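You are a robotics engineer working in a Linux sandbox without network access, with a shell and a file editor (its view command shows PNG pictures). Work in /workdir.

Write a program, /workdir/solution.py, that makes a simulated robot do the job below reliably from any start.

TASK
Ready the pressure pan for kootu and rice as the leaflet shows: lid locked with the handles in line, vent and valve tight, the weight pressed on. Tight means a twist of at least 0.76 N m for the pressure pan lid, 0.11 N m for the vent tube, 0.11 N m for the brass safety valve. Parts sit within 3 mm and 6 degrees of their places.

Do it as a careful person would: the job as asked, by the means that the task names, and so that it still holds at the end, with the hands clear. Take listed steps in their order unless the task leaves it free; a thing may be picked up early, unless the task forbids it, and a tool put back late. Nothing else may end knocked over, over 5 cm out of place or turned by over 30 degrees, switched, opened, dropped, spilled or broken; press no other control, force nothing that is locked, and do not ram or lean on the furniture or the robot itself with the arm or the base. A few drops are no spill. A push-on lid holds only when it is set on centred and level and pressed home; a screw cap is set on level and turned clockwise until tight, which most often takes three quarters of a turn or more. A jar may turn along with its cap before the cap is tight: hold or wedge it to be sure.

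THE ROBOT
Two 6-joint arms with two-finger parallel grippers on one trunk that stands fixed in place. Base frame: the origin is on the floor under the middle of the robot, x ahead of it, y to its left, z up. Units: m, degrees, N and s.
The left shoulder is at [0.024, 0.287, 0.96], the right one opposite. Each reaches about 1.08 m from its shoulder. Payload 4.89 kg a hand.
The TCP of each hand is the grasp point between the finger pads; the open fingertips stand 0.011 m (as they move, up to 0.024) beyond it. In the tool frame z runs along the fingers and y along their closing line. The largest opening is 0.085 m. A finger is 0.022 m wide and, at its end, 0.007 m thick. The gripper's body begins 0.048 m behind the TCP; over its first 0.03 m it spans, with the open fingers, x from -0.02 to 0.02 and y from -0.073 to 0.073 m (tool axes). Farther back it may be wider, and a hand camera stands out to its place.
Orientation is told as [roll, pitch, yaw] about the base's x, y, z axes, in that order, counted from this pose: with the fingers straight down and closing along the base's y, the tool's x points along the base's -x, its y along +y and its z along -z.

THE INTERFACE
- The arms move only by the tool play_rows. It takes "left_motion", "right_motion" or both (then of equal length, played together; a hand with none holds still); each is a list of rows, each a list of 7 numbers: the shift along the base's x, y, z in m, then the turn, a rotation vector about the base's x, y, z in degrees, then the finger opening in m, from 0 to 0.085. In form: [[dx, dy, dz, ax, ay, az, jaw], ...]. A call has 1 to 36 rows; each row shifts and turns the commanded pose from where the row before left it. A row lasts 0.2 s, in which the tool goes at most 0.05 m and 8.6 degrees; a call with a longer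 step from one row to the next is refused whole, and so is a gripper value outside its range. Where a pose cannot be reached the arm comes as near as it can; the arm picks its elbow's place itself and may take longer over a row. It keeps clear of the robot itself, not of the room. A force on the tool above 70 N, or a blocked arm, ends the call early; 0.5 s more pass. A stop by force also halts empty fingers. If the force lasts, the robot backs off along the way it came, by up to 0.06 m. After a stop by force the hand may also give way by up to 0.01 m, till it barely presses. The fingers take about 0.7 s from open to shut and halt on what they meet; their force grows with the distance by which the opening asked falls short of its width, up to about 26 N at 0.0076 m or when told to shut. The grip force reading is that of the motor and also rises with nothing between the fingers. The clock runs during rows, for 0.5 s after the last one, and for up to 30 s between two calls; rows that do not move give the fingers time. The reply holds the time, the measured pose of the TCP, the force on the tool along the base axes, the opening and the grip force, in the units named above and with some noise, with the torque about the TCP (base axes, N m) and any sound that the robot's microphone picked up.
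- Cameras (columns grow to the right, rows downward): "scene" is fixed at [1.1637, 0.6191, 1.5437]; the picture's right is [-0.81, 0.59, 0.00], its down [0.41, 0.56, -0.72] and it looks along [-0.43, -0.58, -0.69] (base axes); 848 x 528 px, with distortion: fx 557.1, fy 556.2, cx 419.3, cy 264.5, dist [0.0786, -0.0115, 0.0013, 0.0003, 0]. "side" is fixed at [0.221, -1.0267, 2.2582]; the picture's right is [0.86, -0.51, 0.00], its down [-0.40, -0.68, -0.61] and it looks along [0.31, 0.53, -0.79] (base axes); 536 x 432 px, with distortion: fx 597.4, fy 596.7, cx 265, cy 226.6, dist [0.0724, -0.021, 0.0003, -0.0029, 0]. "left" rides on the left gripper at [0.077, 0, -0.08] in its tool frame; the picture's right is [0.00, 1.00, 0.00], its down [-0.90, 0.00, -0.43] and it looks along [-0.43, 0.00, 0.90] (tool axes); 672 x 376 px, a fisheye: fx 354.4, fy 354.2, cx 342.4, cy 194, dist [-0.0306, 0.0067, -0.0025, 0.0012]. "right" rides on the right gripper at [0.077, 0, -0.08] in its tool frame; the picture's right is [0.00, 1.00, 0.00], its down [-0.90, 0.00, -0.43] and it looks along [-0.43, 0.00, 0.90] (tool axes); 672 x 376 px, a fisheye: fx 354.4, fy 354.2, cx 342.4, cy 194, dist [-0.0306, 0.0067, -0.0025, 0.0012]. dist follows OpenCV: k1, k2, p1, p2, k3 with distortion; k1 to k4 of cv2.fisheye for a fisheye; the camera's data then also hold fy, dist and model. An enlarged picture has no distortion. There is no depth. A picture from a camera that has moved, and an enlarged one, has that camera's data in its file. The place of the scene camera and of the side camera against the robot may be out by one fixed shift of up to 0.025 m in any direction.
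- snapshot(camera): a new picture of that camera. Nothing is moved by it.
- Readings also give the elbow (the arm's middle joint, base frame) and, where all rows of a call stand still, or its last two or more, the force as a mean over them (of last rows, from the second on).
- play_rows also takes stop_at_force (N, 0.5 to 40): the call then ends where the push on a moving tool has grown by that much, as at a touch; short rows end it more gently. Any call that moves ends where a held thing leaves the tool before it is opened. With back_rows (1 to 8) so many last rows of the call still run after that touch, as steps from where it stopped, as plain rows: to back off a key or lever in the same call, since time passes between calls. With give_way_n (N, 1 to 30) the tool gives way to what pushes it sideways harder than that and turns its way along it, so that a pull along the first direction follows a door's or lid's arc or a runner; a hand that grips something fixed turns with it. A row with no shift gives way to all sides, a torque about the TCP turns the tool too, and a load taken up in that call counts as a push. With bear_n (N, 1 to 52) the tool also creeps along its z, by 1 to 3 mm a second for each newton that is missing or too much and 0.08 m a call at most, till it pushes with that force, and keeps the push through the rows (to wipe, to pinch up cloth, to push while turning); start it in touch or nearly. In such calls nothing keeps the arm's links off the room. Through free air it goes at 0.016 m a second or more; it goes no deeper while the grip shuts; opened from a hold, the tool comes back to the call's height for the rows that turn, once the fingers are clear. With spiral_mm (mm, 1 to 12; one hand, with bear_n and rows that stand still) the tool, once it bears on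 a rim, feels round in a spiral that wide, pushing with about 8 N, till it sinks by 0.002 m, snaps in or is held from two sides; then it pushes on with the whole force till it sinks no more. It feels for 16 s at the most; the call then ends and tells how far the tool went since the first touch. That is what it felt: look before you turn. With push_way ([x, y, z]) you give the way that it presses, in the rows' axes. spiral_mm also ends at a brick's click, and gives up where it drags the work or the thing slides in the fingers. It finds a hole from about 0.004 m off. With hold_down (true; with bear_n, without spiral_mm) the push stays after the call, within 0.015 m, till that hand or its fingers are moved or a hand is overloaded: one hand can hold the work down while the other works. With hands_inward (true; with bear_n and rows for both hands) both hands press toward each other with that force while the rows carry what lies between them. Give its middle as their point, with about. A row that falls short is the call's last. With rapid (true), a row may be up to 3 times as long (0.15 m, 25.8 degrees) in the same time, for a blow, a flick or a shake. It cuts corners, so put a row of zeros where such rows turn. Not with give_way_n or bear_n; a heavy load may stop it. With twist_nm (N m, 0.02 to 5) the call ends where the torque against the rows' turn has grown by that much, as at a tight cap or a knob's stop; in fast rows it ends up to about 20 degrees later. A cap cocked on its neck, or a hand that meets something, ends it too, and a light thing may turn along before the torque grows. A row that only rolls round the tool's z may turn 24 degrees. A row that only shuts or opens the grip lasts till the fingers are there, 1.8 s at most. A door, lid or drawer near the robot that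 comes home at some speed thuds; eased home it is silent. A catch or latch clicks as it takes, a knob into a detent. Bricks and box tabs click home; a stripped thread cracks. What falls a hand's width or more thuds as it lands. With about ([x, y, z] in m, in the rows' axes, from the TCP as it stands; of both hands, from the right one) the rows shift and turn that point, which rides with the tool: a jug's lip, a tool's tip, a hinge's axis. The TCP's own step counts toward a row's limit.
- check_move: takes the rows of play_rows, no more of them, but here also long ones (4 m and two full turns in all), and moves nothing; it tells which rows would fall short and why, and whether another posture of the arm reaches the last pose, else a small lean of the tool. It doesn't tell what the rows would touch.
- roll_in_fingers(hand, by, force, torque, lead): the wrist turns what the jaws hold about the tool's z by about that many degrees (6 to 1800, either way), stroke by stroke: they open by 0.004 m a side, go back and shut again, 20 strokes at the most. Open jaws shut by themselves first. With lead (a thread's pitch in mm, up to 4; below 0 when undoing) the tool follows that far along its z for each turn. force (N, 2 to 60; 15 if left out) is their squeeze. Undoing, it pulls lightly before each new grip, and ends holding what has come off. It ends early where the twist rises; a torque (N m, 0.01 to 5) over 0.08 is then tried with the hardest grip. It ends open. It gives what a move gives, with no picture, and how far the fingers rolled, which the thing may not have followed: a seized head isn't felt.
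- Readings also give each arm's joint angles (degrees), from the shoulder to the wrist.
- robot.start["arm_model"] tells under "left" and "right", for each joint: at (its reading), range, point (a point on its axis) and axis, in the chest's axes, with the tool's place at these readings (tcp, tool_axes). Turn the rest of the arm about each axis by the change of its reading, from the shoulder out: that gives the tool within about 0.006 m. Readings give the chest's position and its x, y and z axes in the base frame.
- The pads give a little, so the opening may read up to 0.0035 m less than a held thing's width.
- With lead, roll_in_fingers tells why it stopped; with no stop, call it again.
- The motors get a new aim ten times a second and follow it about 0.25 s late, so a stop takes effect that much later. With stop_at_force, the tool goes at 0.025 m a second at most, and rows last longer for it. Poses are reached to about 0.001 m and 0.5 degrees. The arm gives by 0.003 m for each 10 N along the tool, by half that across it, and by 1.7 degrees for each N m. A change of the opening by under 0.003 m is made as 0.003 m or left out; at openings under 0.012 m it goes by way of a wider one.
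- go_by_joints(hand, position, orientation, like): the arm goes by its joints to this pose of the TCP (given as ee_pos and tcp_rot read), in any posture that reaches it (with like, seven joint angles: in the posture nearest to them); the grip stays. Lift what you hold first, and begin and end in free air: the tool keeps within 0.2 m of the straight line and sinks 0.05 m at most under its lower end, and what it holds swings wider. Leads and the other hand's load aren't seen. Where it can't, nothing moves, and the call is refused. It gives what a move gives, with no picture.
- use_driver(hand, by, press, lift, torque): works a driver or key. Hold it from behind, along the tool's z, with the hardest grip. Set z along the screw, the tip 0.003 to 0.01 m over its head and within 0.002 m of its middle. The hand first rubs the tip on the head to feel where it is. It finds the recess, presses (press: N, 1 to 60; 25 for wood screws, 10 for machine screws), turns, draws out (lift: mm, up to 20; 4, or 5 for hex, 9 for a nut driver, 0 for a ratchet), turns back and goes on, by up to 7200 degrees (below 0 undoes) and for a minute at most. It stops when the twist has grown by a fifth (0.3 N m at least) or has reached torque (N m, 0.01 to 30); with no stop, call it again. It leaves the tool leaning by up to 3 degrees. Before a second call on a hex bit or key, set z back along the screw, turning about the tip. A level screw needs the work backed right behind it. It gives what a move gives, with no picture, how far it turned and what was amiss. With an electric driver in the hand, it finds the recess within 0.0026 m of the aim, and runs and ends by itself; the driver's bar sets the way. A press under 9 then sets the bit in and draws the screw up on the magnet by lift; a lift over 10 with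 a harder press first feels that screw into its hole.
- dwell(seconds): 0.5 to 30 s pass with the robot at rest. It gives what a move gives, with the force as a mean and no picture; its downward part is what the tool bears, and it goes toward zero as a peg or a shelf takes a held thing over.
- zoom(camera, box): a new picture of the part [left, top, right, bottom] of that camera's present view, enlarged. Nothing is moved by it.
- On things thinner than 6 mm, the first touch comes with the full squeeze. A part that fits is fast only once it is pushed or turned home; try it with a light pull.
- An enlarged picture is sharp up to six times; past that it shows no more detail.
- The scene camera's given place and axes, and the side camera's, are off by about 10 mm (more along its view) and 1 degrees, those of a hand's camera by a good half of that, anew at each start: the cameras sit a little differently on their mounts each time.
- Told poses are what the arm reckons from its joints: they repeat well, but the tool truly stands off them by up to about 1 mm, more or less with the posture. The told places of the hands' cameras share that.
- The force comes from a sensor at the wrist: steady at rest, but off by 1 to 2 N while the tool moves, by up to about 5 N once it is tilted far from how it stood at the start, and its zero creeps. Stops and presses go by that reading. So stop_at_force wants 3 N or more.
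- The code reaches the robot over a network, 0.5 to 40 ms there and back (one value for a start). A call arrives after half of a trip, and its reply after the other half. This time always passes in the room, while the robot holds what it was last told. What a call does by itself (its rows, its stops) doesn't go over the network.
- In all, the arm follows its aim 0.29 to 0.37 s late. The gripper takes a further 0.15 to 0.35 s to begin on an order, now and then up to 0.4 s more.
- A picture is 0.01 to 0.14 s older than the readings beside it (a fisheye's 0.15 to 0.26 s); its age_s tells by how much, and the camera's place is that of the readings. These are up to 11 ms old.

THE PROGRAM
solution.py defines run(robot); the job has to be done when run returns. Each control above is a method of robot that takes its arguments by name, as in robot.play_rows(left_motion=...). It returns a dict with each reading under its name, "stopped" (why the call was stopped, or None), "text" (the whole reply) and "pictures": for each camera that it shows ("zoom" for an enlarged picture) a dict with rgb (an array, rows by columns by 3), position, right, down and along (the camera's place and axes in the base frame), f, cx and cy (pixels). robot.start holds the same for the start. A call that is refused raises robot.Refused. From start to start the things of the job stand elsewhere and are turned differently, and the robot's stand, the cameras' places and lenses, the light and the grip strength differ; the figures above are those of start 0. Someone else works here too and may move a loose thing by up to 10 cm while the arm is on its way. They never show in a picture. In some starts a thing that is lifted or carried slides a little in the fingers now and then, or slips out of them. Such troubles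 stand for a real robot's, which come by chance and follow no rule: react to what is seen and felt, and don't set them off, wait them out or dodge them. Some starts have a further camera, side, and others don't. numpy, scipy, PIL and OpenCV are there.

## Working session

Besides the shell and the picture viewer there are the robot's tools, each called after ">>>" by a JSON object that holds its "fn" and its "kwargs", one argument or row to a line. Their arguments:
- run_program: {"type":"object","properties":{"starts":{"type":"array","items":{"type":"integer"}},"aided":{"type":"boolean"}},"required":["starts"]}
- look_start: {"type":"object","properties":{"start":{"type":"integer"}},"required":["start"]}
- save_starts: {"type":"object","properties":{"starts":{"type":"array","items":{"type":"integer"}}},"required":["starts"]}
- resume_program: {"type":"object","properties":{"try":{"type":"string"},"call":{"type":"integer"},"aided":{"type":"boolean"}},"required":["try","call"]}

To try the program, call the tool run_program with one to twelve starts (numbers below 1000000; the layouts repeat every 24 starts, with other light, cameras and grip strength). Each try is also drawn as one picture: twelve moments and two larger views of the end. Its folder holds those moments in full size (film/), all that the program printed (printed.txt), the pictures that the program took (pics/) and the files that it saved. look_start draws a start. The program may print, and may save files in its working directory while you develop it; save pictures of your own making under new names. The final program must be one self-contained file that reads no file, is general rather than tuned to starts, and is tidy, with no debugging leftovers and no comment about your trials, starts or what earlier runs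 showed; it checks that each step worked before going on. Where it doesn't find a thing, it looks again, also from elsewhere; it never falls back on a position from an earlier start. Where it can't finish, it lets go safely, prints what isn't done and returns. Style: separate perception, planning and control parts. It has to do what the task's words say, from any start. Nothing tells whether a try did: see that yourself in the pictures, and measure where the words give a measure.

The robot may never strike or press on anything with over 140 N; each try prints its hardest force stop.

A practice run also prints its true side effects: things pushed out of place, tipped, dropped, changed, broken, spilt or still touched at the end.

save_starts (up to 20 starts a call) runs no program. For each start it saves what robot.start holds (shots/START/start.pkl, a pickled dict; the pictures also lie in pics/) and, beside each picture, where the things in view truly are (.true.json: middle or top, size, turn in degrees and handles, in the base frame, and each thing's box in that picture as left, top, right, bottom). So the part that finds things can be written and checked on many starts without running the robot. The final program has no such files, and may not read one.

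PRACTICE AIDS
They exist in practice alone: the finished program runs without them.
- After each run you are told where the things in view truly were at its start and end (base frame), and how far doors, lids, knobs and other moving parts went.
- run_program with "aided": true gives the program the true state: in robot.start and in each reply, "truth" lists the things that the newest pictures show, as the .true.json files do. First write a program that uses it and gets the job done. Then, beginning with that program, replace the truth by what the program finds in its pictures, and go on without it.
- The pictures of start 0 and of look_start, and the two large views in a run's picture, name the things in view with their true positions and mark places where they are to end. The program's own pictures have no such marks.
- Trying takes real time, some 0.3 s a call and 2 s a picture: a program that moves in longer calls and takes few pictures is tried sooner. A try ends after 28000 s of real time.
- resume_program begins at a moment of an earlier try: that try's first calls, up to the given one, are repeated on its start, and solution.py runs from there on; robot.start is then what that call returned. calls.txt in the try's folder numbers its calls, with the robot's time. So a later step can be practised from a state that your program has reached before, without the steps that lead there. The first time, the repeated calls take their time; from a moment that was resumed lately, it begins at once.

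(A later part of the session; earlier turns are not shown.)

```bash
cd /workdir && cat src/1_geometry.py src/2_shapes.py
```

```text
"""Ready the pressure pan as its leaflet shows.

The trivet, the rice pan, the cabbage pan and the cover go in; the lid is set on and turned home;
then come the red washer, the vent tube, the black washer, the safety valve and the weight.

Parts of this file: geometry, the shapes of the things, perception, planning, control, the job.
Units: m, degrees, N, s.
"""
from collections import Counter
from contextlib import suppress
from functools import cached_property

import cv2
import numpy as np
from scipy.optimize import least_squares
from scipy.spatial.transform import Rotation


class Trouble(Exception):
    """A step did not come out as it should."""


class OutOfReach(Trouble):
    """An arm fell short of where it was sent."""

    def __init__(self, side):
        super().__init__(f"the {side} hand cannot reach there")


class Slip(Trouble):
    """A held thing has left the fingers at that pose."""

    def __init__(self, shape, pose):
        super().__init__(f"the {shape.name} slipped out of the fingers")
        self.shape, self.pose = shape, pose


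# ======================================================================================
# Geometry
# ======================================================================================

UP = np.array([0.0, 0.0, 1.0])
FINGERS_DOWN = np.diag([-1.0, 1.0, -1.0])


def vec(*values):
    return np.array(values, float)


def norm(v):
    return np.linalg.norm(v, axis=-1)


def unit(v):
    return v / (np.linalg.norm(v, axis=-1, keepdims=True) + 1e-12)


def turn(rotation_vector):
    return Rotation.from_rotvec(rotation_vector, degrees=True).as_matrix()


def turn_vector(matrix):
    return Rotation.from_matrix(matrix).as_rotvec(degrees=True)


def turn_z(angle):
    return turn([0, 0, angle])


def wrap(angle, period=360.0):
    return (angle + period / 2) % period - period / 2


def swing(direction):
    """The rotation vector of the least turn that takes UP to a direction."""
    axis = np.cross(UP, direction)
    return unit(axis) * np.degrees(np.arctan2(norm(axis), direction[2]))


class Pose:
    """A place p and axes R (as columns)."""

    def __init__(self, p, R=None):
        self.p = np.array(p, float)
        self.R = np.eye(3) if R is None else R

    def __matmul__(self, other):
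        if isinstance(other, Pose):
            return Pose(self.p + self.R @ other.p, self.R @ other.R)
        return self.p + np.asarray(other, float) @ self.R.T

    def inverse(self):
        return Pose(-self.R.T @ self.p, self.R.T)

    def shifted(self, shift):
        return Pose(self.p + shift, self.R)

    def raised(self, height):
        return self.shifted(UP * height)

    def at_height(self, z):
        return self.raised(z - self.p[2])

    def turned(self, matrix, about):
        return Pose(about + matrix @ (self.p - about), matrix @ self.R)

    @property
    def yaw(self):
        level = turn(-swing(self.R[:, 2])) @ self.R
        return np.degrees(np.arctan2(level[1, 0], level[0, 0]))

    @property
    def tilt(self):
        return norm(swing(self.R[:, 2]))


def level_pose(p, yaw=0.0):
    return Pose(p, turn_z(yaw))


def hand_pose(p, yaw=0.0, slant=0.0):
    """A tool pose with the fingers down, then slanted forward and turned about the vertical."""
    return Pose(p, turn_z(yaw) @ turn([0, -slant, 0]) @ FINGERS_DOWN)


def apart(a, b):
    """The level distance between two poses."""
    return norm((a.p - b.p)[:2])


def fingertip(opening):
    """How far the fingertips stand beyond the TCP; they swing on links of 57.5 mm."""
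    return np.sqrt(0.0575 ** 2 - (opening / 2 - 0.0057) ** 2) - 0.0334


def grid(*axes):
    return np.stack(np.meshgrid(*axes, indexing="ij"), -1).reshape(-1, len(axes))


def span(half, step):
    count = int(round(half / step))
    return np.arange(-count, count + 1) * step


# ======================================================================================
# The shapes of the things: each in its own frame, z up from its foot, x along its handle
# ======================================================================================

TABLE_Z = 0.740
TRAY_Z = 0.744


class Ring:
    """A level circular edge.

    side: keep only the half near (1) or far from (-1) the eye; gap: the angle left out at a handle.
    """

    def __init__(self, radius, z, x=0.0, y=0.0, side=0, count=None, gap=0.0):
        self.radius, self.middle, self.side = radius, vec(x, y, z), side
        self.round = x == 0 and y == 0 and side <= 0
        count = count or int(np.clip(radius * 4000, 16, 120))
        angles = np.radians(gap / 2 + (np.arange(count) + 0.5) * (360 - gap) / count)
        self.outward = np.c_[np.cos(angles), np.sin(angles), np.zeros(count)]

    def samples(self, eye):
        outward = self.outward[self.side * (self.outward @ (eye - self.middle) - self.radius) >= 0]
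        return self.middle + self.radius * outward, np.cross(UP, outward)


class Flanks:
    """The two outlines of an upright cylinder."""

    round = False

    def __init__(self, radius, low, high, x=0.0):
        self.radius, self.x = radius, x
        self.heights = np.linspace(low, high, max(4, int((high - low) / 0.0025)))

    def samples(self, eye):
        bearing = np.arctan2(eye[1], eye[0] - self.x)
        spread = np.arccos(min(1.0, self.radius / np.hypot(eye[0] - self.x, eye[1])))
        points = np.array([[self.x + self.radius * np.cos(a), self.radius * np.sin(a), z]
                           for a in (bearing - spread, bearing + spread) for z in self.heights])
        return points, np.tile(UP, (len(points), 1))


class Line:
    """Straight edges through a row of corners."""

    round = False

    def __init__(self, corners, spacing=0.004):
        corners = np.array(corners, float)
        points, tangents = [], []
        for a, b in zip(corners[:-1], corners[1:]):
            count = max(2, int(norm(b - a) / spacing))
            points += [a + (b - a) * (k + 1) / (count + 1) for k in range(count)]
            tangents += [unit(b - a)] * count
        self.fixed = np.array(points), np.array(tangents)

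    def samples(self, eye):
        return self.fixed


class Moved:
    """An edge that is given in another frame."""

    round = False

    def __init__(self, edge, frame):
        self.edge, self.frame = edge, frame

    def samples(self, eye):
        points, tangents = self.edge.samples(self.frame.inverse() @ eye)
        return self.frame @ points, tangents @ self.frame.R.T


def polar(radius, angle, z):
    return turn_z(angle) @ vec(radius, 0, z)


def circlet(radius, z, count=8):
    return np.array([polar(radius, 360 * k / count, z) for k in range(count)])


def mirrored(corners):
    return [Line(corners), Line(np.array(corners) * [1, -1, 1])]


class Shape:
    """What a thing looks like.

    edges: its sharp edges; colours: (colour, points) that hold however it is turned about z;
    marks: the same for points that turn with it; period: the turn after which it looks alike;
    columns: upright cylinders (x, radius, top) that hold it.
    """

    def __init__(self, name, radius, height, edges, colours=(), marks=(), period=0,
                 rest_z=TRAY_Z, pivot_z=None, columns=None):
        self.name, self.radius, self.height, self.edges = name, radius, height, edges
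        self.colours = [(colour, np.array(points, float)) for colour, points in colours]
        self.marks = [(colour, np.array(points, float)) for colour, points in marks]
        self.period, self.rest_z, self.small = period, rest_z, radius < 0.03
        self.columns = columns or [(0, radius, height)]
        self.pivot = vec(0, 0, height / 2 if pivot_z is None else pivot_z)

    def samples(self, eye, round_only=False):
        found = [edge.samples(eye) for edge in self.edges if edge.round or not round_only]
        return np.concatenate([f[0] for f in found]), np.concatenate([f[1] for f in found])


def pan_shape():
    z, edges = 0.112, [Ring(0.0841, 0.112)]
    for lug in range(0, 360, 60):
        edges += [Line([polar(0.0968, lug + a, z) for a in np.linspace(-15.4, 8.6, 7)]),
                  Line([polar(0.0898, lug + a, z) for a in np.linspace(12, 41, 7)]),
                  Line([polar(0.0968, lug + 8.6, z), polar(0.0898, lug + 11.4, z)], 0.0012),
                  Line([polar(0.0968, lug - 15.4, z), polar(0.0898, lug - 18.4, z)], 0.0012)]
    handle = [(x, y, 0.106) for x in np.linspace(0.115, 0.215, 6) for y in (-0.009, 0.009)]
    return Shape("pressure pan", 0.097, z, edges, [("plain", circlet(0.087, z, 12))],
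                 [("black", handle)], period=360, rest_z=TABLE_Z, pivot_z=z,
                 columns=[(0, 0.097, z)] + [(x, 0.02, 0.108) for x in np.linspace(0.11, 0.215, 6)])


def trivet_shape():
    z, edges = 0.007, [Ring(0.0788, 0.0068), Ring(0.0635, 0.0068, count=40)]
    for radius, count in ((0.016, 6), (0.033, 12), (0.050, 18)):
        edges += [Ring(0.0036, z, x, y, count=8) for x, y, _ in circlet(radius, z, count)]
    grips = [(x, y, 0.095) for x in (-0.072, 0.072) for y in (-0.006, 0, 0.006)]
    return Shape("trivet", 0.079, 0.100, edges, [("plain", circlet(0.073, z, 12))],
                 [("black", grips)], period=180, pivot_z=z)


def trivet_tops_shape():
    """The tops of the trivet's two lifting strips, which still show when something stands on it."""
    corners = vec((0.069, -0.011), (0.0747, -0.011), (0.0747, 0.011), (0.069, 0.011))
    edges = [Line([(side * x, y, 0.0965) for x, y in corners], 0.0012) for side in (1, -1)]
    return Shape("trivet", 0.079, 0.100, edges, marks=TRIVET.marks, period=180, pivot_z=0.100)


def inner_pan_shape(name, colour):
    food = np.vstack([circlet(0.028, 0.031, 5), circlet(0.046, 0.031, 11)])
    return Shape(name, 0.066, 0.044, [Ring(0.0662, 0.0436), Ring(0.0643, 0.0442)],
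                 [(colour, food), ("not spot", circlet(0.004, 0.025, 5))], pivot_z=0.044)


def stud_edges(boss, stud, top, x=0.0, z=0.0):
    return [Ring(boss, z, x), Flanks(stud, z + 0.003, z + top - 0.002, x),
            Ring(stud - 0.0009, z + top, x)]


VENT_SEAT = vec(0, 0, 0.0378)
VALVE_SEAT = vec(-0.050, 0, 0.036)


def lid_shape():
    edges = [Ring(0.0996, 0.0123, gap=32)]
    edges += stud_edges(0.0118, 0.004, 0.0118, VENT_SEAT[0], VENT_SEAT[2])
    edges += stud_edges(0.0134, 0.005, 0.0116, VALVE_SEAT[0], VALVE_SEAT[2])
    edges += mirrored([(0.082, 0.0246, 0.030), (0.099, 0.0241, 0.0298), (0.118, 0.0199, 0.029),
                       (0.136, 0.0172, 0.0283), (0.162, 0.0145, 0.026)])
    handle = [(x, y, 0.028) for x in np.linspace(0.09, 0.21, 6) for y in (-0.009, 0.009)]
    return Shape("lid", 0.101, 0.050, edges, [("plain", circlet(0.088, 0.015, 12))],
                 [("black", handle)], period=360,
                 columns=[(0, 0.101, 0.020), (0, 0.078, 0.038), (0, 0.006, 0.05), (-0.05, 0.006, 0.05)]
                 + [(x, 0.022, 0.032) for x in np.linspace(0.1, 0.215, 6)])


def washer_edges(outer, inner):
    return [Ring(outer, 0.0005, side=1), Ring(outer, 0.0015, side=-1),
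            Ring(inner, 0.0015, side=1, count=24), Ring(inner, 0.0005, side=-1, count=24)]


def washer_shape(name, colour, outer, inner):
    return Shape(name, outer, 0.002, washer_edges(outer, inner),
                 [(colour, circlet((outer + inner) / 2, 0.002)),
                  ("not " + colour, np.vstack([circlet(outer + 0.004, 0.002), circlet(0, 0.002)]))],
                 rest_z=0.753)


def vent_shape():
    edges = [Ring(0.003, 0.042, count=24), Ring(0.0013, 0.042), Flanks(0.0046, 0.015, 0.038),
             Line([polar(0.0099, a, 0.013) for a in range(0, 361, 60)], 0.0012)]
    top = np.vstack([circlet(0.0068, 0.013), circlet(0.002, 0.042, 3)])
    return Shape("vent tube", 0.0098, 0.042, edges,
                 [("steel", top), ("not steel", circlet(0.017, 0.013))], period=60)


def near_rings(*rings):
    return [Ring(radius, z, side=1, count=24) for radius, z in rings]


def lying_shape(part, colour, middle, height, edges, marks=(), dip=0.0):
    """A fitting on its side with its foot toward x.

    middle: how far from the foot the origin lies; height: that of the fitting's axis there.
    """
    frame = Pose(UP * height, turn([0, -90 - dip, 0])) @ Pose(-UP * middle)
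    colours = [(colour, circlet(0.003, 2 * height)), ("not " + colour, circlet(0.021, height))]
    return Shape(part.name, 0.028, 2 * height, [Moved(edge, frame) for edge in edges], colours, marks, 360)


PAN = pan_shape()
TRIVET = trivet_shape()
TRIVET_TOPS = trivet_tops_shape()
RICE = inner_pan_shape("rice pan", "grey")
CABBAGE = inner_pan_shape("cabbage pan", "green")
COVER = Shape("cover", 0.067, 0.023, [Ring(0.0669, 0.006, side=-1), Ring(0.0087, 0.021, side=-1)],
              [("black", circlet(0.004, 0.023, 5)), ("plain", circlet(0.058, 0.007, 12))], pivot_z=0.007)
LID = lid_shape()
RED_WASHER = washer_shape("red washer", "red", 0.01096, 0.0043)
BLACK_WASHER = washer_shape("black washer", "black", 0.01296, 0.0053)
VENT = vent_shape()
VALVE = Shape("safety valve", 0.0125, 0.016,
              [Ring(0.00292, 0.0158, count=40), Ring(0.0123, 0.0132), Ring(0.0122, 0.004, side=1)],
              [("brass", circlet(0.0075, 0.015)), ("not brass", circlet(0.019, 0.012))])
WEIGHT = Shape("weight", 0.0115, 0.046,
               [Ring(0.0108, 0.0444), Ring(0.0109, 0.0271, side=1), Ring(0.0109, 0.025, side=1),
                Flanks(0.011, 0.032, 0.044), Flanks(0.0113, 0.002, 0.024)],
               [("black", np.vstack([circlet(0.007, 0.046), circlet(0, 0.046)])),
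                ("not black", circlet(0.019, 0.040))])
LYING_VENT = lying_shape(VENT, "steel", 0.0065, 0.0105,
                         [Flanks(0.0046, 0.015, 0.038)] + near_rings((0.009, 0), (0.009, 0.013), (0.003, 0.042)),
                         [("steel", grid([-0.012, -0.02, -0.028], [0], [0.011]))], dip=10)
LYING_VALVE = lying_shape(VALVE, "brass", 0.0085, 0.0125,
                          [Flanks(0.012, 0.005, 0.010), Flanks(0.012, 0.011, 0.014), Flanks(0.0075, 0.001, 0.003)]
                          + near_rings((0.0073, 0.0004), (0.0119, 0.0039), (0.012, 0.0102), (0.012, 0.0139)),
                          [("not brass", grid([0.0075], [-0.0105, 0.0105], [0.018]))])
UPTURNED_VALVE = Shape(VALVE.name, 0.0125, 0.016,
                       [Ring(0.0118, 0.012), Ring(0.0071, 0.016), Ring(0.0059, 0.016)], VALVE.colours)
LYING_WEIGHT = lying_shape(WEIGHT, "black", 0.038, 0.0113,
                           [Flanks(0.0109, 0.033, 0.044), Flanks(0.01125, 0.002, 0.021)]
                           + near_rings((0.011, 0.0007), (0.011, 0.0226), (0.011, 0.0268), (0.0098, 0.046)),
                           [("steel", grid([0.018, 0.026, 0.034], [0], [0.023]))])
TOPPLED = {VENT: [LYING_VENT], VALVE: [UPTURNED_VALVE, LYING_VALVE], WEIGHT: [LYING_WEIGHT]}
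VENT_STUD = Shape("vent stud", 0.012, 0.012, stud_edges(0.0118, 0.004, 0.0118))
VALVE_STUD = Shape("valve stud", 0.0135, 0.012, stud_edges(0.0134, 0.005, 0.0116))
HANDLE_END = grid([0.232], span(0.008, 0.004), [0.096, 0.100, 0.104])
BESIDE_HANDLE_END = grid([0.232], [-0.027, -0.023, 0.023, 0.027], [0.096, 0.100, 0.104])
SEATS = {VENT_STUD: VENT_SEAT, VALVE_STUD: VALVE_SEAT}
```

```bash
cd /workdir && cat src/3_perception.py
```

```text
# ======================================================================================
# Perception: shapes are found by their colours and edges, then fitted to the edges
# ======================================================================================

USUAL_TINT = vec(0.055, 0, -0.085)      # of grey under the room's warm light: log of r, g, b over g


def ramp(value, low, high):
    return np.clip((value - low) / (high - low), 0.0, 1.0)


def told_pose(picture):
    axes = np.column_stack([picture["right"], picture["down"], picture["along"]])
    return Pose(picture["position"], Rotation.from_matrix(axes).as_matrix())


def to_pixels(picture, points):
    """Where points given in a hand camera's own axes lie in its picture."""
    flat = points[..., :2] / np.maximum(points[..., 2:], 1e-4)
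    if picture.get("model") == "fisheye":
        radius = norm(flat)[..., None] + 1e-9
        angle = np.arctan(radius)
        flat = flat * angle * np.polyval([*picture["dist"][::-1], 1.0], angle ** 2) / radius
    return flat * [picture["f"], picture.get("fy", picture["f"])] + [picture["cx"], picture["cy"]]


def meets_box(origin, rays, low, high):
    """Which of the stretches from origin to origin + ray pass through a box."""
    rays = np.where(np.abs(rays) < 1e-9, 1e-9, rays)
    a, b = (low - origin) / rays, (high - origin) / rays
    enter, leave = np.minimum(a, b).max(-1), np.maximum(a, b).min(-1)
    return (enter < leave) & (enter < 1) & (leave > 0)


def white_balance(picture, tool, opening):
    """The gains that undo a hand camera's colour cast, from all that looks as grey as its finger pads."""
    rgb = np.log(cv2.GaussianBlur(picture["rgb"].astype(np.float32), (0, 0), 1.5) + 4)
    tint = rgb - rgb[..., 1:2]
    pads = tool @ grid(span(0.008, 0.002), [-opening / 2, opening / 2], np.arange(-0.02, 0.006, 0.002))
    pixels = to_pixels(picture, told_pose(picture).inverse() @ pads)
    column, row = np.clip(pixels, 0, vec(*rgb.shape[1::-1]) - 1).astype(int).T
    unlike = norm(tint - np.median(tint[row, column], 0))
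    grey = np.median(tint[unlike <= max(0.13, np.percentile(unlike, 20))], 0)
    return np.exp(USUAL_TINT - grey).astype(np.float32)


class View:
    """A picture from a hand camera, with the camera's corrected pose and what blocks its sight."""

    DIRECTIONS = 8

    def __init__(self, picture, correction, tool, opening, gains=1):
        self.picture, self.tool, self.opening, self.gains = picture, tool, opening, gains
        self.camera = told_pose(picture) @ correction
        self.size = vec(*picture["rgb"].shape[1::-1])
        self.blocked = np.zeros(picture["rgb"].shape[:2], np.uint8)

    def project(self, points):
        return to_pixels(self.picture, (points - self.camera.p) @ self.camera.R)

    def pixel_size(self, point):
        return norm(point - self.camera.p) / self.picture["f"]

    def block(self, shape, pose):
        """Leave out of later fits the part of the picture that a thing covers."""
        rims = np.vstack([circlet(shape.radius + 0.0007, z, 24) for z in (0, shape.height)])
        pixels = np.clip(self.project(pose @ rims), -5000, 5000).astype(np.int32)
        cv2.fillConvexPoly(self.blocked, cv2.convexHull(pixels), 1)

    def inside(self, pixels):
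        return ((pixels > 3) & (pixels < self.size - 4)).all(-1)

    def nearest(self, image, pixels):
        index = np.clip(np.rint(pixels), 0, self.size - 1).astype(int)
        return image[index[..., 1], index[..., 0]]

    def shows(self, points):
        """Which points lie in the picture and are hidden neither by the hand nor by its load."""
        pixels = self.project(points)
        seen = self.inside(pixels) & (self.nearest(self.blocked, pixels) == 0)
        eye = self.tool.inverse() @ self.camera.p
        rays = (points - self.camera.p) @ self.tool.R
        tip, half = fingertip(self.opening), self.opening / 2
        for side in (vec(1, 1, 1), vec(1, -1, 1)):
            for low, high in (((-0.0118, half - 0.0005, -0.05), (0.0118, half + 0.014, tip + 0.001)),
                              ((-0.02, half, -0.05), (0.02, half + 0.032, tip - 0.037)),
                              ((-0.02, min(half, 0.006), -0.1), (0.02, 0.075, tip - 0.052)),
                              ((-0.02, 0, -0.1), (0.02, 0.075, -0.042))):
                seen &= ~meets_box(eye, rays, side * low, side * high)
        return seen

    @cached_property
    def colours(self):
        """For each colour, how surely each pixel has it."""
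        rgb = cv2.GaussianBlur(self.picture["rgb"].astype(np.float32), (0, 0), 1.0) * self.gains
        r, g, b = np.moveaxis(rgb, -1, 0)
        redness, yellowness = (r - g) / (r + g + 12), (g - b) / (g + b + 12)
        plain = ramp(redness, -0.17, -0.07)
        grey = plain * ramp(redness, 0.17, 0.10) * ramp(yellowness, 0.22, 0.13)
        brightness = rgb.max(-1)
        around = cv2.blur(brightness, (int(0.16 * self.picture["f"]),) * 2)
        return {"plain": plain, "grey": grey, "teal": (1 - plain) * ramp(yellowness, 0.3, 0.15),
                "black": grey * ramp(brightness, 115, 75), "spot": ramp(brightness / (around + 1), 0.75, 0.55),
                "steel": grey * ramp(brightness, 55, 90), "red": ramp(redness, 0.17, 0.30),
                "brass": ramp(yellowness, 0.12, 0.28) * ramp(redness, -0.02, 0.03)
                * ramp(redness, 0.28, 0.2),
                "green": ramp(yellowness, 0.1, 0.2) * ramp(redness, 0.06, 0.02),
                "wood": ramp(redness, 0.04, 0.07) * ramp(yellowness, 0.10, 0.15)}

    def colour_match(self, patches, places, rotation):
        """How well a shape's coloured points match the picture at each of many places."""
        match = np.ones(len(places))
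        for colour, points in patches:
            pixels = self.project(places[:, None] + points @ rotation.T)
            value = self.nearest(self.colours[colour.split()[-1]], pixels)
            value = 1 - value if colour.startswith("not") else value
            known = self.inside(pixels)
            if len(places) < 200:
                known = self.shows(places[:, None] + points @ rotation.T)
            match *= ((value * known).sum(1) + 0.3) / (known.sum(1) + 0.6)
        return match

    def brightness(self, points):
        return np.median(self.nearest(self.picture["rgb"], self.project(points)).max(-1))

    @cached_property
    def gradients(self):
        """The colour gradient's tensor at each pixel, and the strength of a faint true edge."""
        rgb = cv2.GaussianBlur(self.picture["rgb"].astype(np.float32), (0, 0), 0.9)
        gx, gy = (cv2.Scharr(rgb, cv2.CV_32F, *order) / 32 for order in ((1, 0), (0, 1)))
        tensor = np.dstack([(gx * gx).sum(-1), (gx * gy).sum(-1), (gy * gy).sum(-1)])
        grain = np.sqrt(np.percentile(tensor[::4, ::4, 0] + tensor[::4, ::4, 2], 30))
        return tensor, 2.0 + 1.5 * grain

    def across(self, tensor, nx, ny):
        """The strength of an edge with that normal, in faint edges."""
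        xx, xy, yy = tensor[..., 0], tensor[..., 1], tensor[..., 2]
        normal = xx * nx * nx + 2 * xy * nx * ny + yy * ny * ny
        return np.sqrt(np.maximum(normal - 3 * (xx + yy - normal), 0)) / self.gradients[1]

    @cached_property
    def edge_maps(self):
        angles = np.arange(self.DIRECTIONS, dtype=np.float32) * np.pi / self.DIRECTIONS
        strengths = [self.across(self.gradients[0], np.cos(a), np.sin(a)) for a in angles]
        return np.dstack([s / (s + 2) for s in strengths]).astype(np.float32)

    def normals(self, points, tangents):
        along = unit(self.project(points + 1e-4 * tangents) - self.project(points))
        return along[..., ::-1] * [1, -1]

    def edge_match(self, maps, points, tangents):
        """The mean edge strength under each row of points."""
        pixels, normals = self.project(points), self.normals(points, tangents)
        angle = np.arctan2(normals[..., 1], normals[..., 0])
        direction = np.rint(angle * self.DIRECTIONS / np.pi).astype(int) % self.DIRECTIONS
        index = np.clip(np.rint(pixels), 0, self.size - 1).astype(int)
        strengths = maps[index[..., 1], index[..., 0], direction] * self.inside(pixels)
        return strengths.sum(-1) / max(1, strengths.shape[-1])

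    def soft_edge_maps(self, blur):
        return cv2.GaussianBlur(self.edge_maps, (0, 0), max(0.6, blur))

    def outline(self, shape, pose):
        """The shape's edge points that this picture shows, and their tangents."""
        points, tangents = shape.samples(pose.inverse() @ self.camera.p)
        points, tangents = pose @ points, tangents @ pose.R.T
        seen = self.shows(points)
        return points[seen], tangents[seen], seen.mean()

    def edge_offsets(self, points, tangents, reach):
        """For each point: its normal, the way to the edge near it (pixels), that edge's strength."""
        normals = self.normals(points, tangents)
        steps = span(2.5 * reach + 1, 0.5)
        probe = (self.project(points)[:, None] + steps[:, None] * normals[:, None]).astype(np.float32)
        tensor = cv2.remap(self.gradients[0], probe[..., 0], probe[..., 1], cv2.INTER_LINEAR)
        strength = self.across(tensor, normals[:, :1], normals[:, 1:])
        before, here, after = strength[:, :-4], strength[:, 2:-2], strength[:, 4:]
        peak = (here >= strength[:, 1:-3]) & (here >= strength[:, 3:-1])
        merit = peak * here / (here + 3) * np.exp(-0.5 * (steps[2:-2] / reach) ** 2)
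        best = np.arange(len(points)), merit.argmax(1)
        bend = np.minimum(before[best] - 2 * here[best] + after[best], -1e-3)
        fine = np.clip(0.5 * (before[best] - after[best]) / bend, -0.6, 0.6)
        return normals, steps[2:-2][best[1]] + fine, here[best] * peak[best]


class Fit:
    """A shape's pose as fitted, with the share of its edges and colours that the pictures bear out."""

    def __init__(self, shape, pose, views):
        self.shape, self.pose, hits, shown = shape, pose, [np.zeros(1)], []
        for view in views:
            points, tangents, share = view.outline(shape, pose)
            shown.append(share)
            if len(points):
                slack = 0.9 + 0.00012 / view.pixel_size(pose.p)
                _, offsets, strength = view.edge_offsets(points, tangents, slack)
                hits.append((np.abs(offsets) < slack) * ramp(strength, 0.5, 1.3))
        self.edges = np.concatenate(hits).mean() * ramp(max(shown), 0.1, 0.3)
        self.colours = max(view.colour_match(shape.colours + shape.marks, pose.p[None], pose.R)[0]
                           for view in views)
        self.merit = self.edges * np.sqrt(self.colours)
        self.good = self.edges > 0.38
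        self.sure = self.edges * ramp(max(shown), 0.2, 0.5) > 0.44 and self.colours > 0.3


# How far a fit may stray from its guess: shifts along x, y, z and turns about them
RESTING = (0.01, 0.01, 0.0003, 0.1, 0.1, 10)
UPRIGHT = (0.01, 0.01, 0.003, 0.2, 0.2, 10)
LOOSE = (0.01, 0.01, 0.006, 6, 6, 10)
ASKEW = (0.02, 0.02, 0.012, 1, 1, 10)         # while the camera's place on its mount is not known


def refine(views, shape, pose, freedom=RESTING, first_reach=3.0, frame=None):
    """Move a shape from a near guess onto the edges in the views."""
    frame = frame or Pose(pose @ shape.pivot)
    spread = vec(*freedom[:5], freedom[5] if shape.period else 0.01)
    guess, pivot, state = frame.inverse() @ pose, frame.p, np.zeros(6)
    for reach in np.geomspace(first_reach, 1.0, 7):
        stiffness, pull = np.diag(spread ** -2), -state / spread ** 2
        for view in views:
            points, tangents, _ = view.outline(shape, pose)
            if len(points) < 8:
                continue
            normals, offsets, strength = view.edge_offsets(points, tangents, reach)
            pixels = view.project(points)
            slope = np.stack([((view.project(points + 1e-5 * axis) - pixels) * normals).sum(1) / 1e-5
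                              for axis in frame.R.T], 1)
            levers = frame.inverse() @ points - state[:3]
            jacobian = np.hstack([slope, np.radians(np.cross(levers, slope))])
            noise = 0.3 + 0.00005 / view.pixel_size(pivot)
            weight = strength ** 2 / (strength ** 2 + 1) / (1 + (offsets / (0.7 * reach)) ** 2) ** 2
            weight *= min(1.0, 30 / len(points)) / noise ** 2
            stiffness += jacobian.T @ (jacobian * weight[:, None])
            pull += jacobian.T @ (weight * offsets)
        state = state + np.linalg.solve(stiffness, pull)
        pose = frame @ Pose(state[:3], turn(state[3:])) @ guess
    return Fit(shape, pose, views)


def best_apart(places, scores, distance, count):
    """The indices of the best scores whose places lie apart."""
    scores, chosen = scores.copy(), []
    while len(chosen) < count and scores.max() > 0:
        chosen.append(scores.argmax())
        scores[norm(places - places[chosen[-1]]) < distance] = 0
    return chosen


def locate(view, shape, guess, within=0.008, yaw_within=0.0, freedom=RESTING, heights=(0.0,), lean=0.0):
    """Find a shape near a guessed pose; with lean, also propped up on one side by up to that angle."""
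    pixel = view.pixel_size(guess @ shape.pivot)
    step = max(1.5 * pixel, within / (8 if lean else 12))
    maps = view.soft_edge_maps(0.45 * step / pixel)
    shifts = grid(span(within, step), span(within, step), heights)
    yaw_step = min(8.0, np.degrees(1.5 * step / shape.radius))
    turns = grid(span(lean, 4), span(lean, 4), span(min(yaw_within, shape.period / 2), yaw_step))
    poses, tried, scores = [], [], []
    for angles in turns[norm(turns[:, :2]) <= 1.15 * lean]:
        pose = (guess @ level_pose([0, 0, 0], angles[2])).turned(turn(angles * [1, 1, 0]), guess @ shape.pivot)
        pose = pose.raised(shape.radius * np.radians(norm(angles[:2])))
        points, tangents, _ = view.outline(shape, pose)
        if len(points) < 8:
            continue
        every = len(points) // 110 + 1
        edges = view.edge_match(maps, points[::every] + shifts[:, None], tangents[::every])
        colours = view.colour_match(shape.colours + shape.marks, pose.p + shifts, pose.R)
        poses.append(pose)
        tried.append(np.c_[shifts, np.tile(angles * [step / 3, step / 3, step / yaw_step], (len(shifts), 1))])
        scores.append(edges * (0.15 + colours))
    if not poses:
        return Fit(shape, guess, [view])
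    tried = np.vstack(tried)
    starts = best_apart(tried, np.concatenate(scores), 2.5 * step, 2 + len(heights) + int(lean))
    return max((refine([view], shape, poses[k // len(shifts)].shifted(tried[k, :3]), freedom,
                       max(2.5, step / pixel)) for k in starts), key=lambda fit: fit.merit)


def toppled_pose(view, form, guess, heights):
    """Find a toppled fitting near a guess. Its rough outline is much alike after a quarter turn."""
    rough = locate(view, form, guess, 0.018, 180).pose.at_height(guess.p[2])
    return max((locate(view, form, rough @ level_pose([0, 0, 0], angle), 0.005, 6, RESTING, heights)
                for angle in range(0, form.period or 1, 90)), key=lambda fit: fit.merit)


def resting_pose(view, shape, guess):
    """Find a loose thing near a guess: on its stand, a tray or the table; level, toppled or leaning."""
    heights = np.unique(np.minimum([shape.rest_z, TRAY_Z, TABLE_Z], shape.rest_z)) - guess.p[2]
    level = locate(view, shape, guess, 0.018, 30 if shape.small else 6, RESTING, heights)
    if level.edges > 0.6 or shape is PAN:
        return level
    if shape.small:
        toppled = [toppled_pose(view, form, guess, heights) for form in TOPPLED.get(shape, ())]
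        return max([level] + [fit for fit in toppled if fit.edges > 0.55], key=lambda fit: fit.merit)
    leaning = locate(view, shape, guess.at_height(TABLE_Z), 0.016, 6, LOOSE, (0.0, 0.004), lean=8)
    leaning = locate(view, shape, leaning.pose, 0.002, 180 if shape is TRIVET else 3, LOOSE)
    return leaning if leaning.edges > level.edges + 0.12 else level


def leaning_pose(views, shape, pose):
    """Fit a thing seen from two sides; it is taken to lean only where that fits clearly better."""
    pivot = pose @ shape.pivot
    reach = 0.003 / views[0].pixel_size(pivot)
    level = refine(views, shape, pose, UPRIGHT, reach / 2)
    leaning = max((refine(views, shape, pose.turned(turn(lean), pivot), LOOSE, reach)
                   for lean in circlet(6, 0)), key=lambda fit: fit.edges)
    return (leaning if leaning.edges > level.edges + 0.08 else level).pose


def held_pose(view, shape, guess, pinch, sag):
    """Find a held thing. It may sag by some degrees, and may have slid or swung between the pads."""
    pixel = view.pixel_size(pinch.p)
    maps, reach = view.soft_edge_maps(0.0004 / pixel), max(2.5, 0.0006 / pixel)

    def best_fit(swings, slides, freedom, count):
        tried, scores, shifts = [guess], [np.full(1, 1e-6)], slides @ pinch.R.T
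        for angles in grid(span(sag, 1.5), swings, [0]):
            pose = guess.turned(turn(pinch.R @ angles), pinch.p)
            points, tangents, _ = view.outline(shape, pose)
            if len(points) >= 8:
                every = len(points) // 110 + 1
                scores.append(view.edge_match(maps, points[::every] + shifts[:, None], tangents[::every]))
                tried += [pose.shifted(shift) for shift in shifts]
        places = np.array([np.r_[pose.p, 0.02 * pose.R[:, 2]] for pose in tried])
        return max((refine([view], shape, tried[k], freedom, reach, pinch)
                    for k in best_apart(places, np.concatenate(scores), 0.0015, count)),
                   key=lambda fit: fit.edges - 8 * norm(fit.pose.p - guess.p))

    give, play = 0.05 + sag / 3, 0.0001 if shape.small else 0.001
    kept = best_fit([0], grid(span(0.001, 0.0005), [0], span(play, 0.001)),
                    (0.0007, 0.0005, play, give, give, give), 3)
    if kept.edges > 0.7:
        return kept
    slid = best_fit(span(24, 6 if shape.height + shape.radius < 0.03 else 2),
                    grid(span(0.008, 0.0008), [0], np.arange(-0.004, 0.013, 0.0016)),
                    (0.0015, 0.0005, 0.002, give, 2, give), 5)
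    return slid if slid.edges > kept.edges + 0.2 else kept


def candidates(view, shape, z, count=3):
    """The likeliest level poses of a shape that rests at height z anywhere in a wide view."""
    step = 0.0025 if shape.small else 0.004
    ahead = view.camera.R[:, 2]
    middle = view.camera.p + ahead * (z - view.camera.p[2]) / min(ahead[2], -0.3)
    places = grid(middle[0] + span(0.27, step), middle[1] + span(0.36, step), [z])
    places = places[view.shows(places + shape.pivot)]
    if not len(places):
        return []
    colours = view.colour_match(shape.colours, places, np.eye(3))
    likely = np.argsort(-colours)[:600 if shape.small else 9000]
    places, scores = places[likely], colours[likely]
    if not shape.small:
        points, tangents = shape.samples(UP, round_only=True)
        maps = view.soft_edge_maps(0.45 * step / view.pixel_size(middle))
        scores = scores * view.edge_match(maps, places[:, None] + points[::3], tangents[::3])
    fits = [locate(view, shape, Pose(places[k]), step, 180, UPRIGHT)
            for k in best_apart(places, scores, min(0.03, 1.5 * shape.radius), count)]
    return sorted(fits, key=lambda fit: -fit.merit)


def turned_by_marks(view, shape, pose):
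    """The pose, turned about its axis to where the view shows the shape's marks, if it does."""
    options = [pose @ level_pose([0, 0, 0], angle) for angle in range(0, 360, 2)]
    points = np.vstack([points for _, points in shape.marks])
    match = np.array([view.colour_match(shape.marks, one.p[None], one.R)[0] * view.shows(one @ points).mean()
                      for one in options])
    return options[sum(np.roll(match, k) for k in (-1, 0, 1)).argmax()] if match.max() > 0.6 else pose


def turned_by_edges(view, shape, pose, within):
    """The pose, turned about its axis to where the shape's edges match the view best."""
    maps = view.soft_edge_maps(0.0006 / view.pixel_size(pose.p))
    return max((pose @ level_pose([0, 0, 0], angle) for angle in span(within, 0.5)),
               key=lambda one: view.edge_match(maps, *view.outline(shape, one)[:2]))


def calibrate(sightings, shape):
    """The camera's true pose against its told one, from views of one resting thing.

    Gives the correction, the thing's pose and the misfit of the worst view (m).
    """
    matches = []
    for view, fit in sightings:
        points, tangents, _ = view.outline(shape, fit.pose)
        normals, offsets, strength = view.edge_offsets(points, tangents, 1.2)
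        sure = (strength > 1) & (np.abs(offsets) < 2)
        pixels = view.project(points) + normals * offsets[:, None]
        matches.append((view, told_pose(view.picture), fit.pose.inverse() @ points[sure],
                        pixels[sure], normals[sure] * view.pixel_size(fit.pose.p)))
    first = sightings[0][1].pose

    def unpack(x):
        return (Pose(x[:3], turn(x[3:6])),
                level_pose(first.at_height(shape.rest_z).p + x[6:9], first.yaw + x[9]))

    def misfits(x):
        correction, pose = unpack(x)
        return [((to_pixels(view.picture, (told @ correction).inverse() @ (pose @ points)) - pixels)
                 * normals).sum(1) for view, told, points, pixels, normals in matches]

    spread = vec(*[0.006] * 3, *[0.7] * 3, 0.02, 0.02, 0.0005, 3 if shape.period else 0.01)
    solved = least_squares(lambda x: np.concatenate(
        [m / (1e-4 * np.sqrt(len(m) / 6)) for m in misfits(x * spread)] + [x]), np.zeros(10))
    worst = max(np.sqrt(np.mean(m ** 2)) for m in misfits(solved.x * spread))
    return (*unpack(solved.x * spread), worst)


def table_map(view, places):
    """For places at the table's height: whether the view shows them, shows wood, shows a tray."""
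    pixels, seen = view.project(places), view.shows(places)
    return (seen, seen & (view.nearest(view.colours["wood"], pixels) > 0.5),
            seen & (view.nearest(view.colours["teal"], pixels) > 0.5))
```

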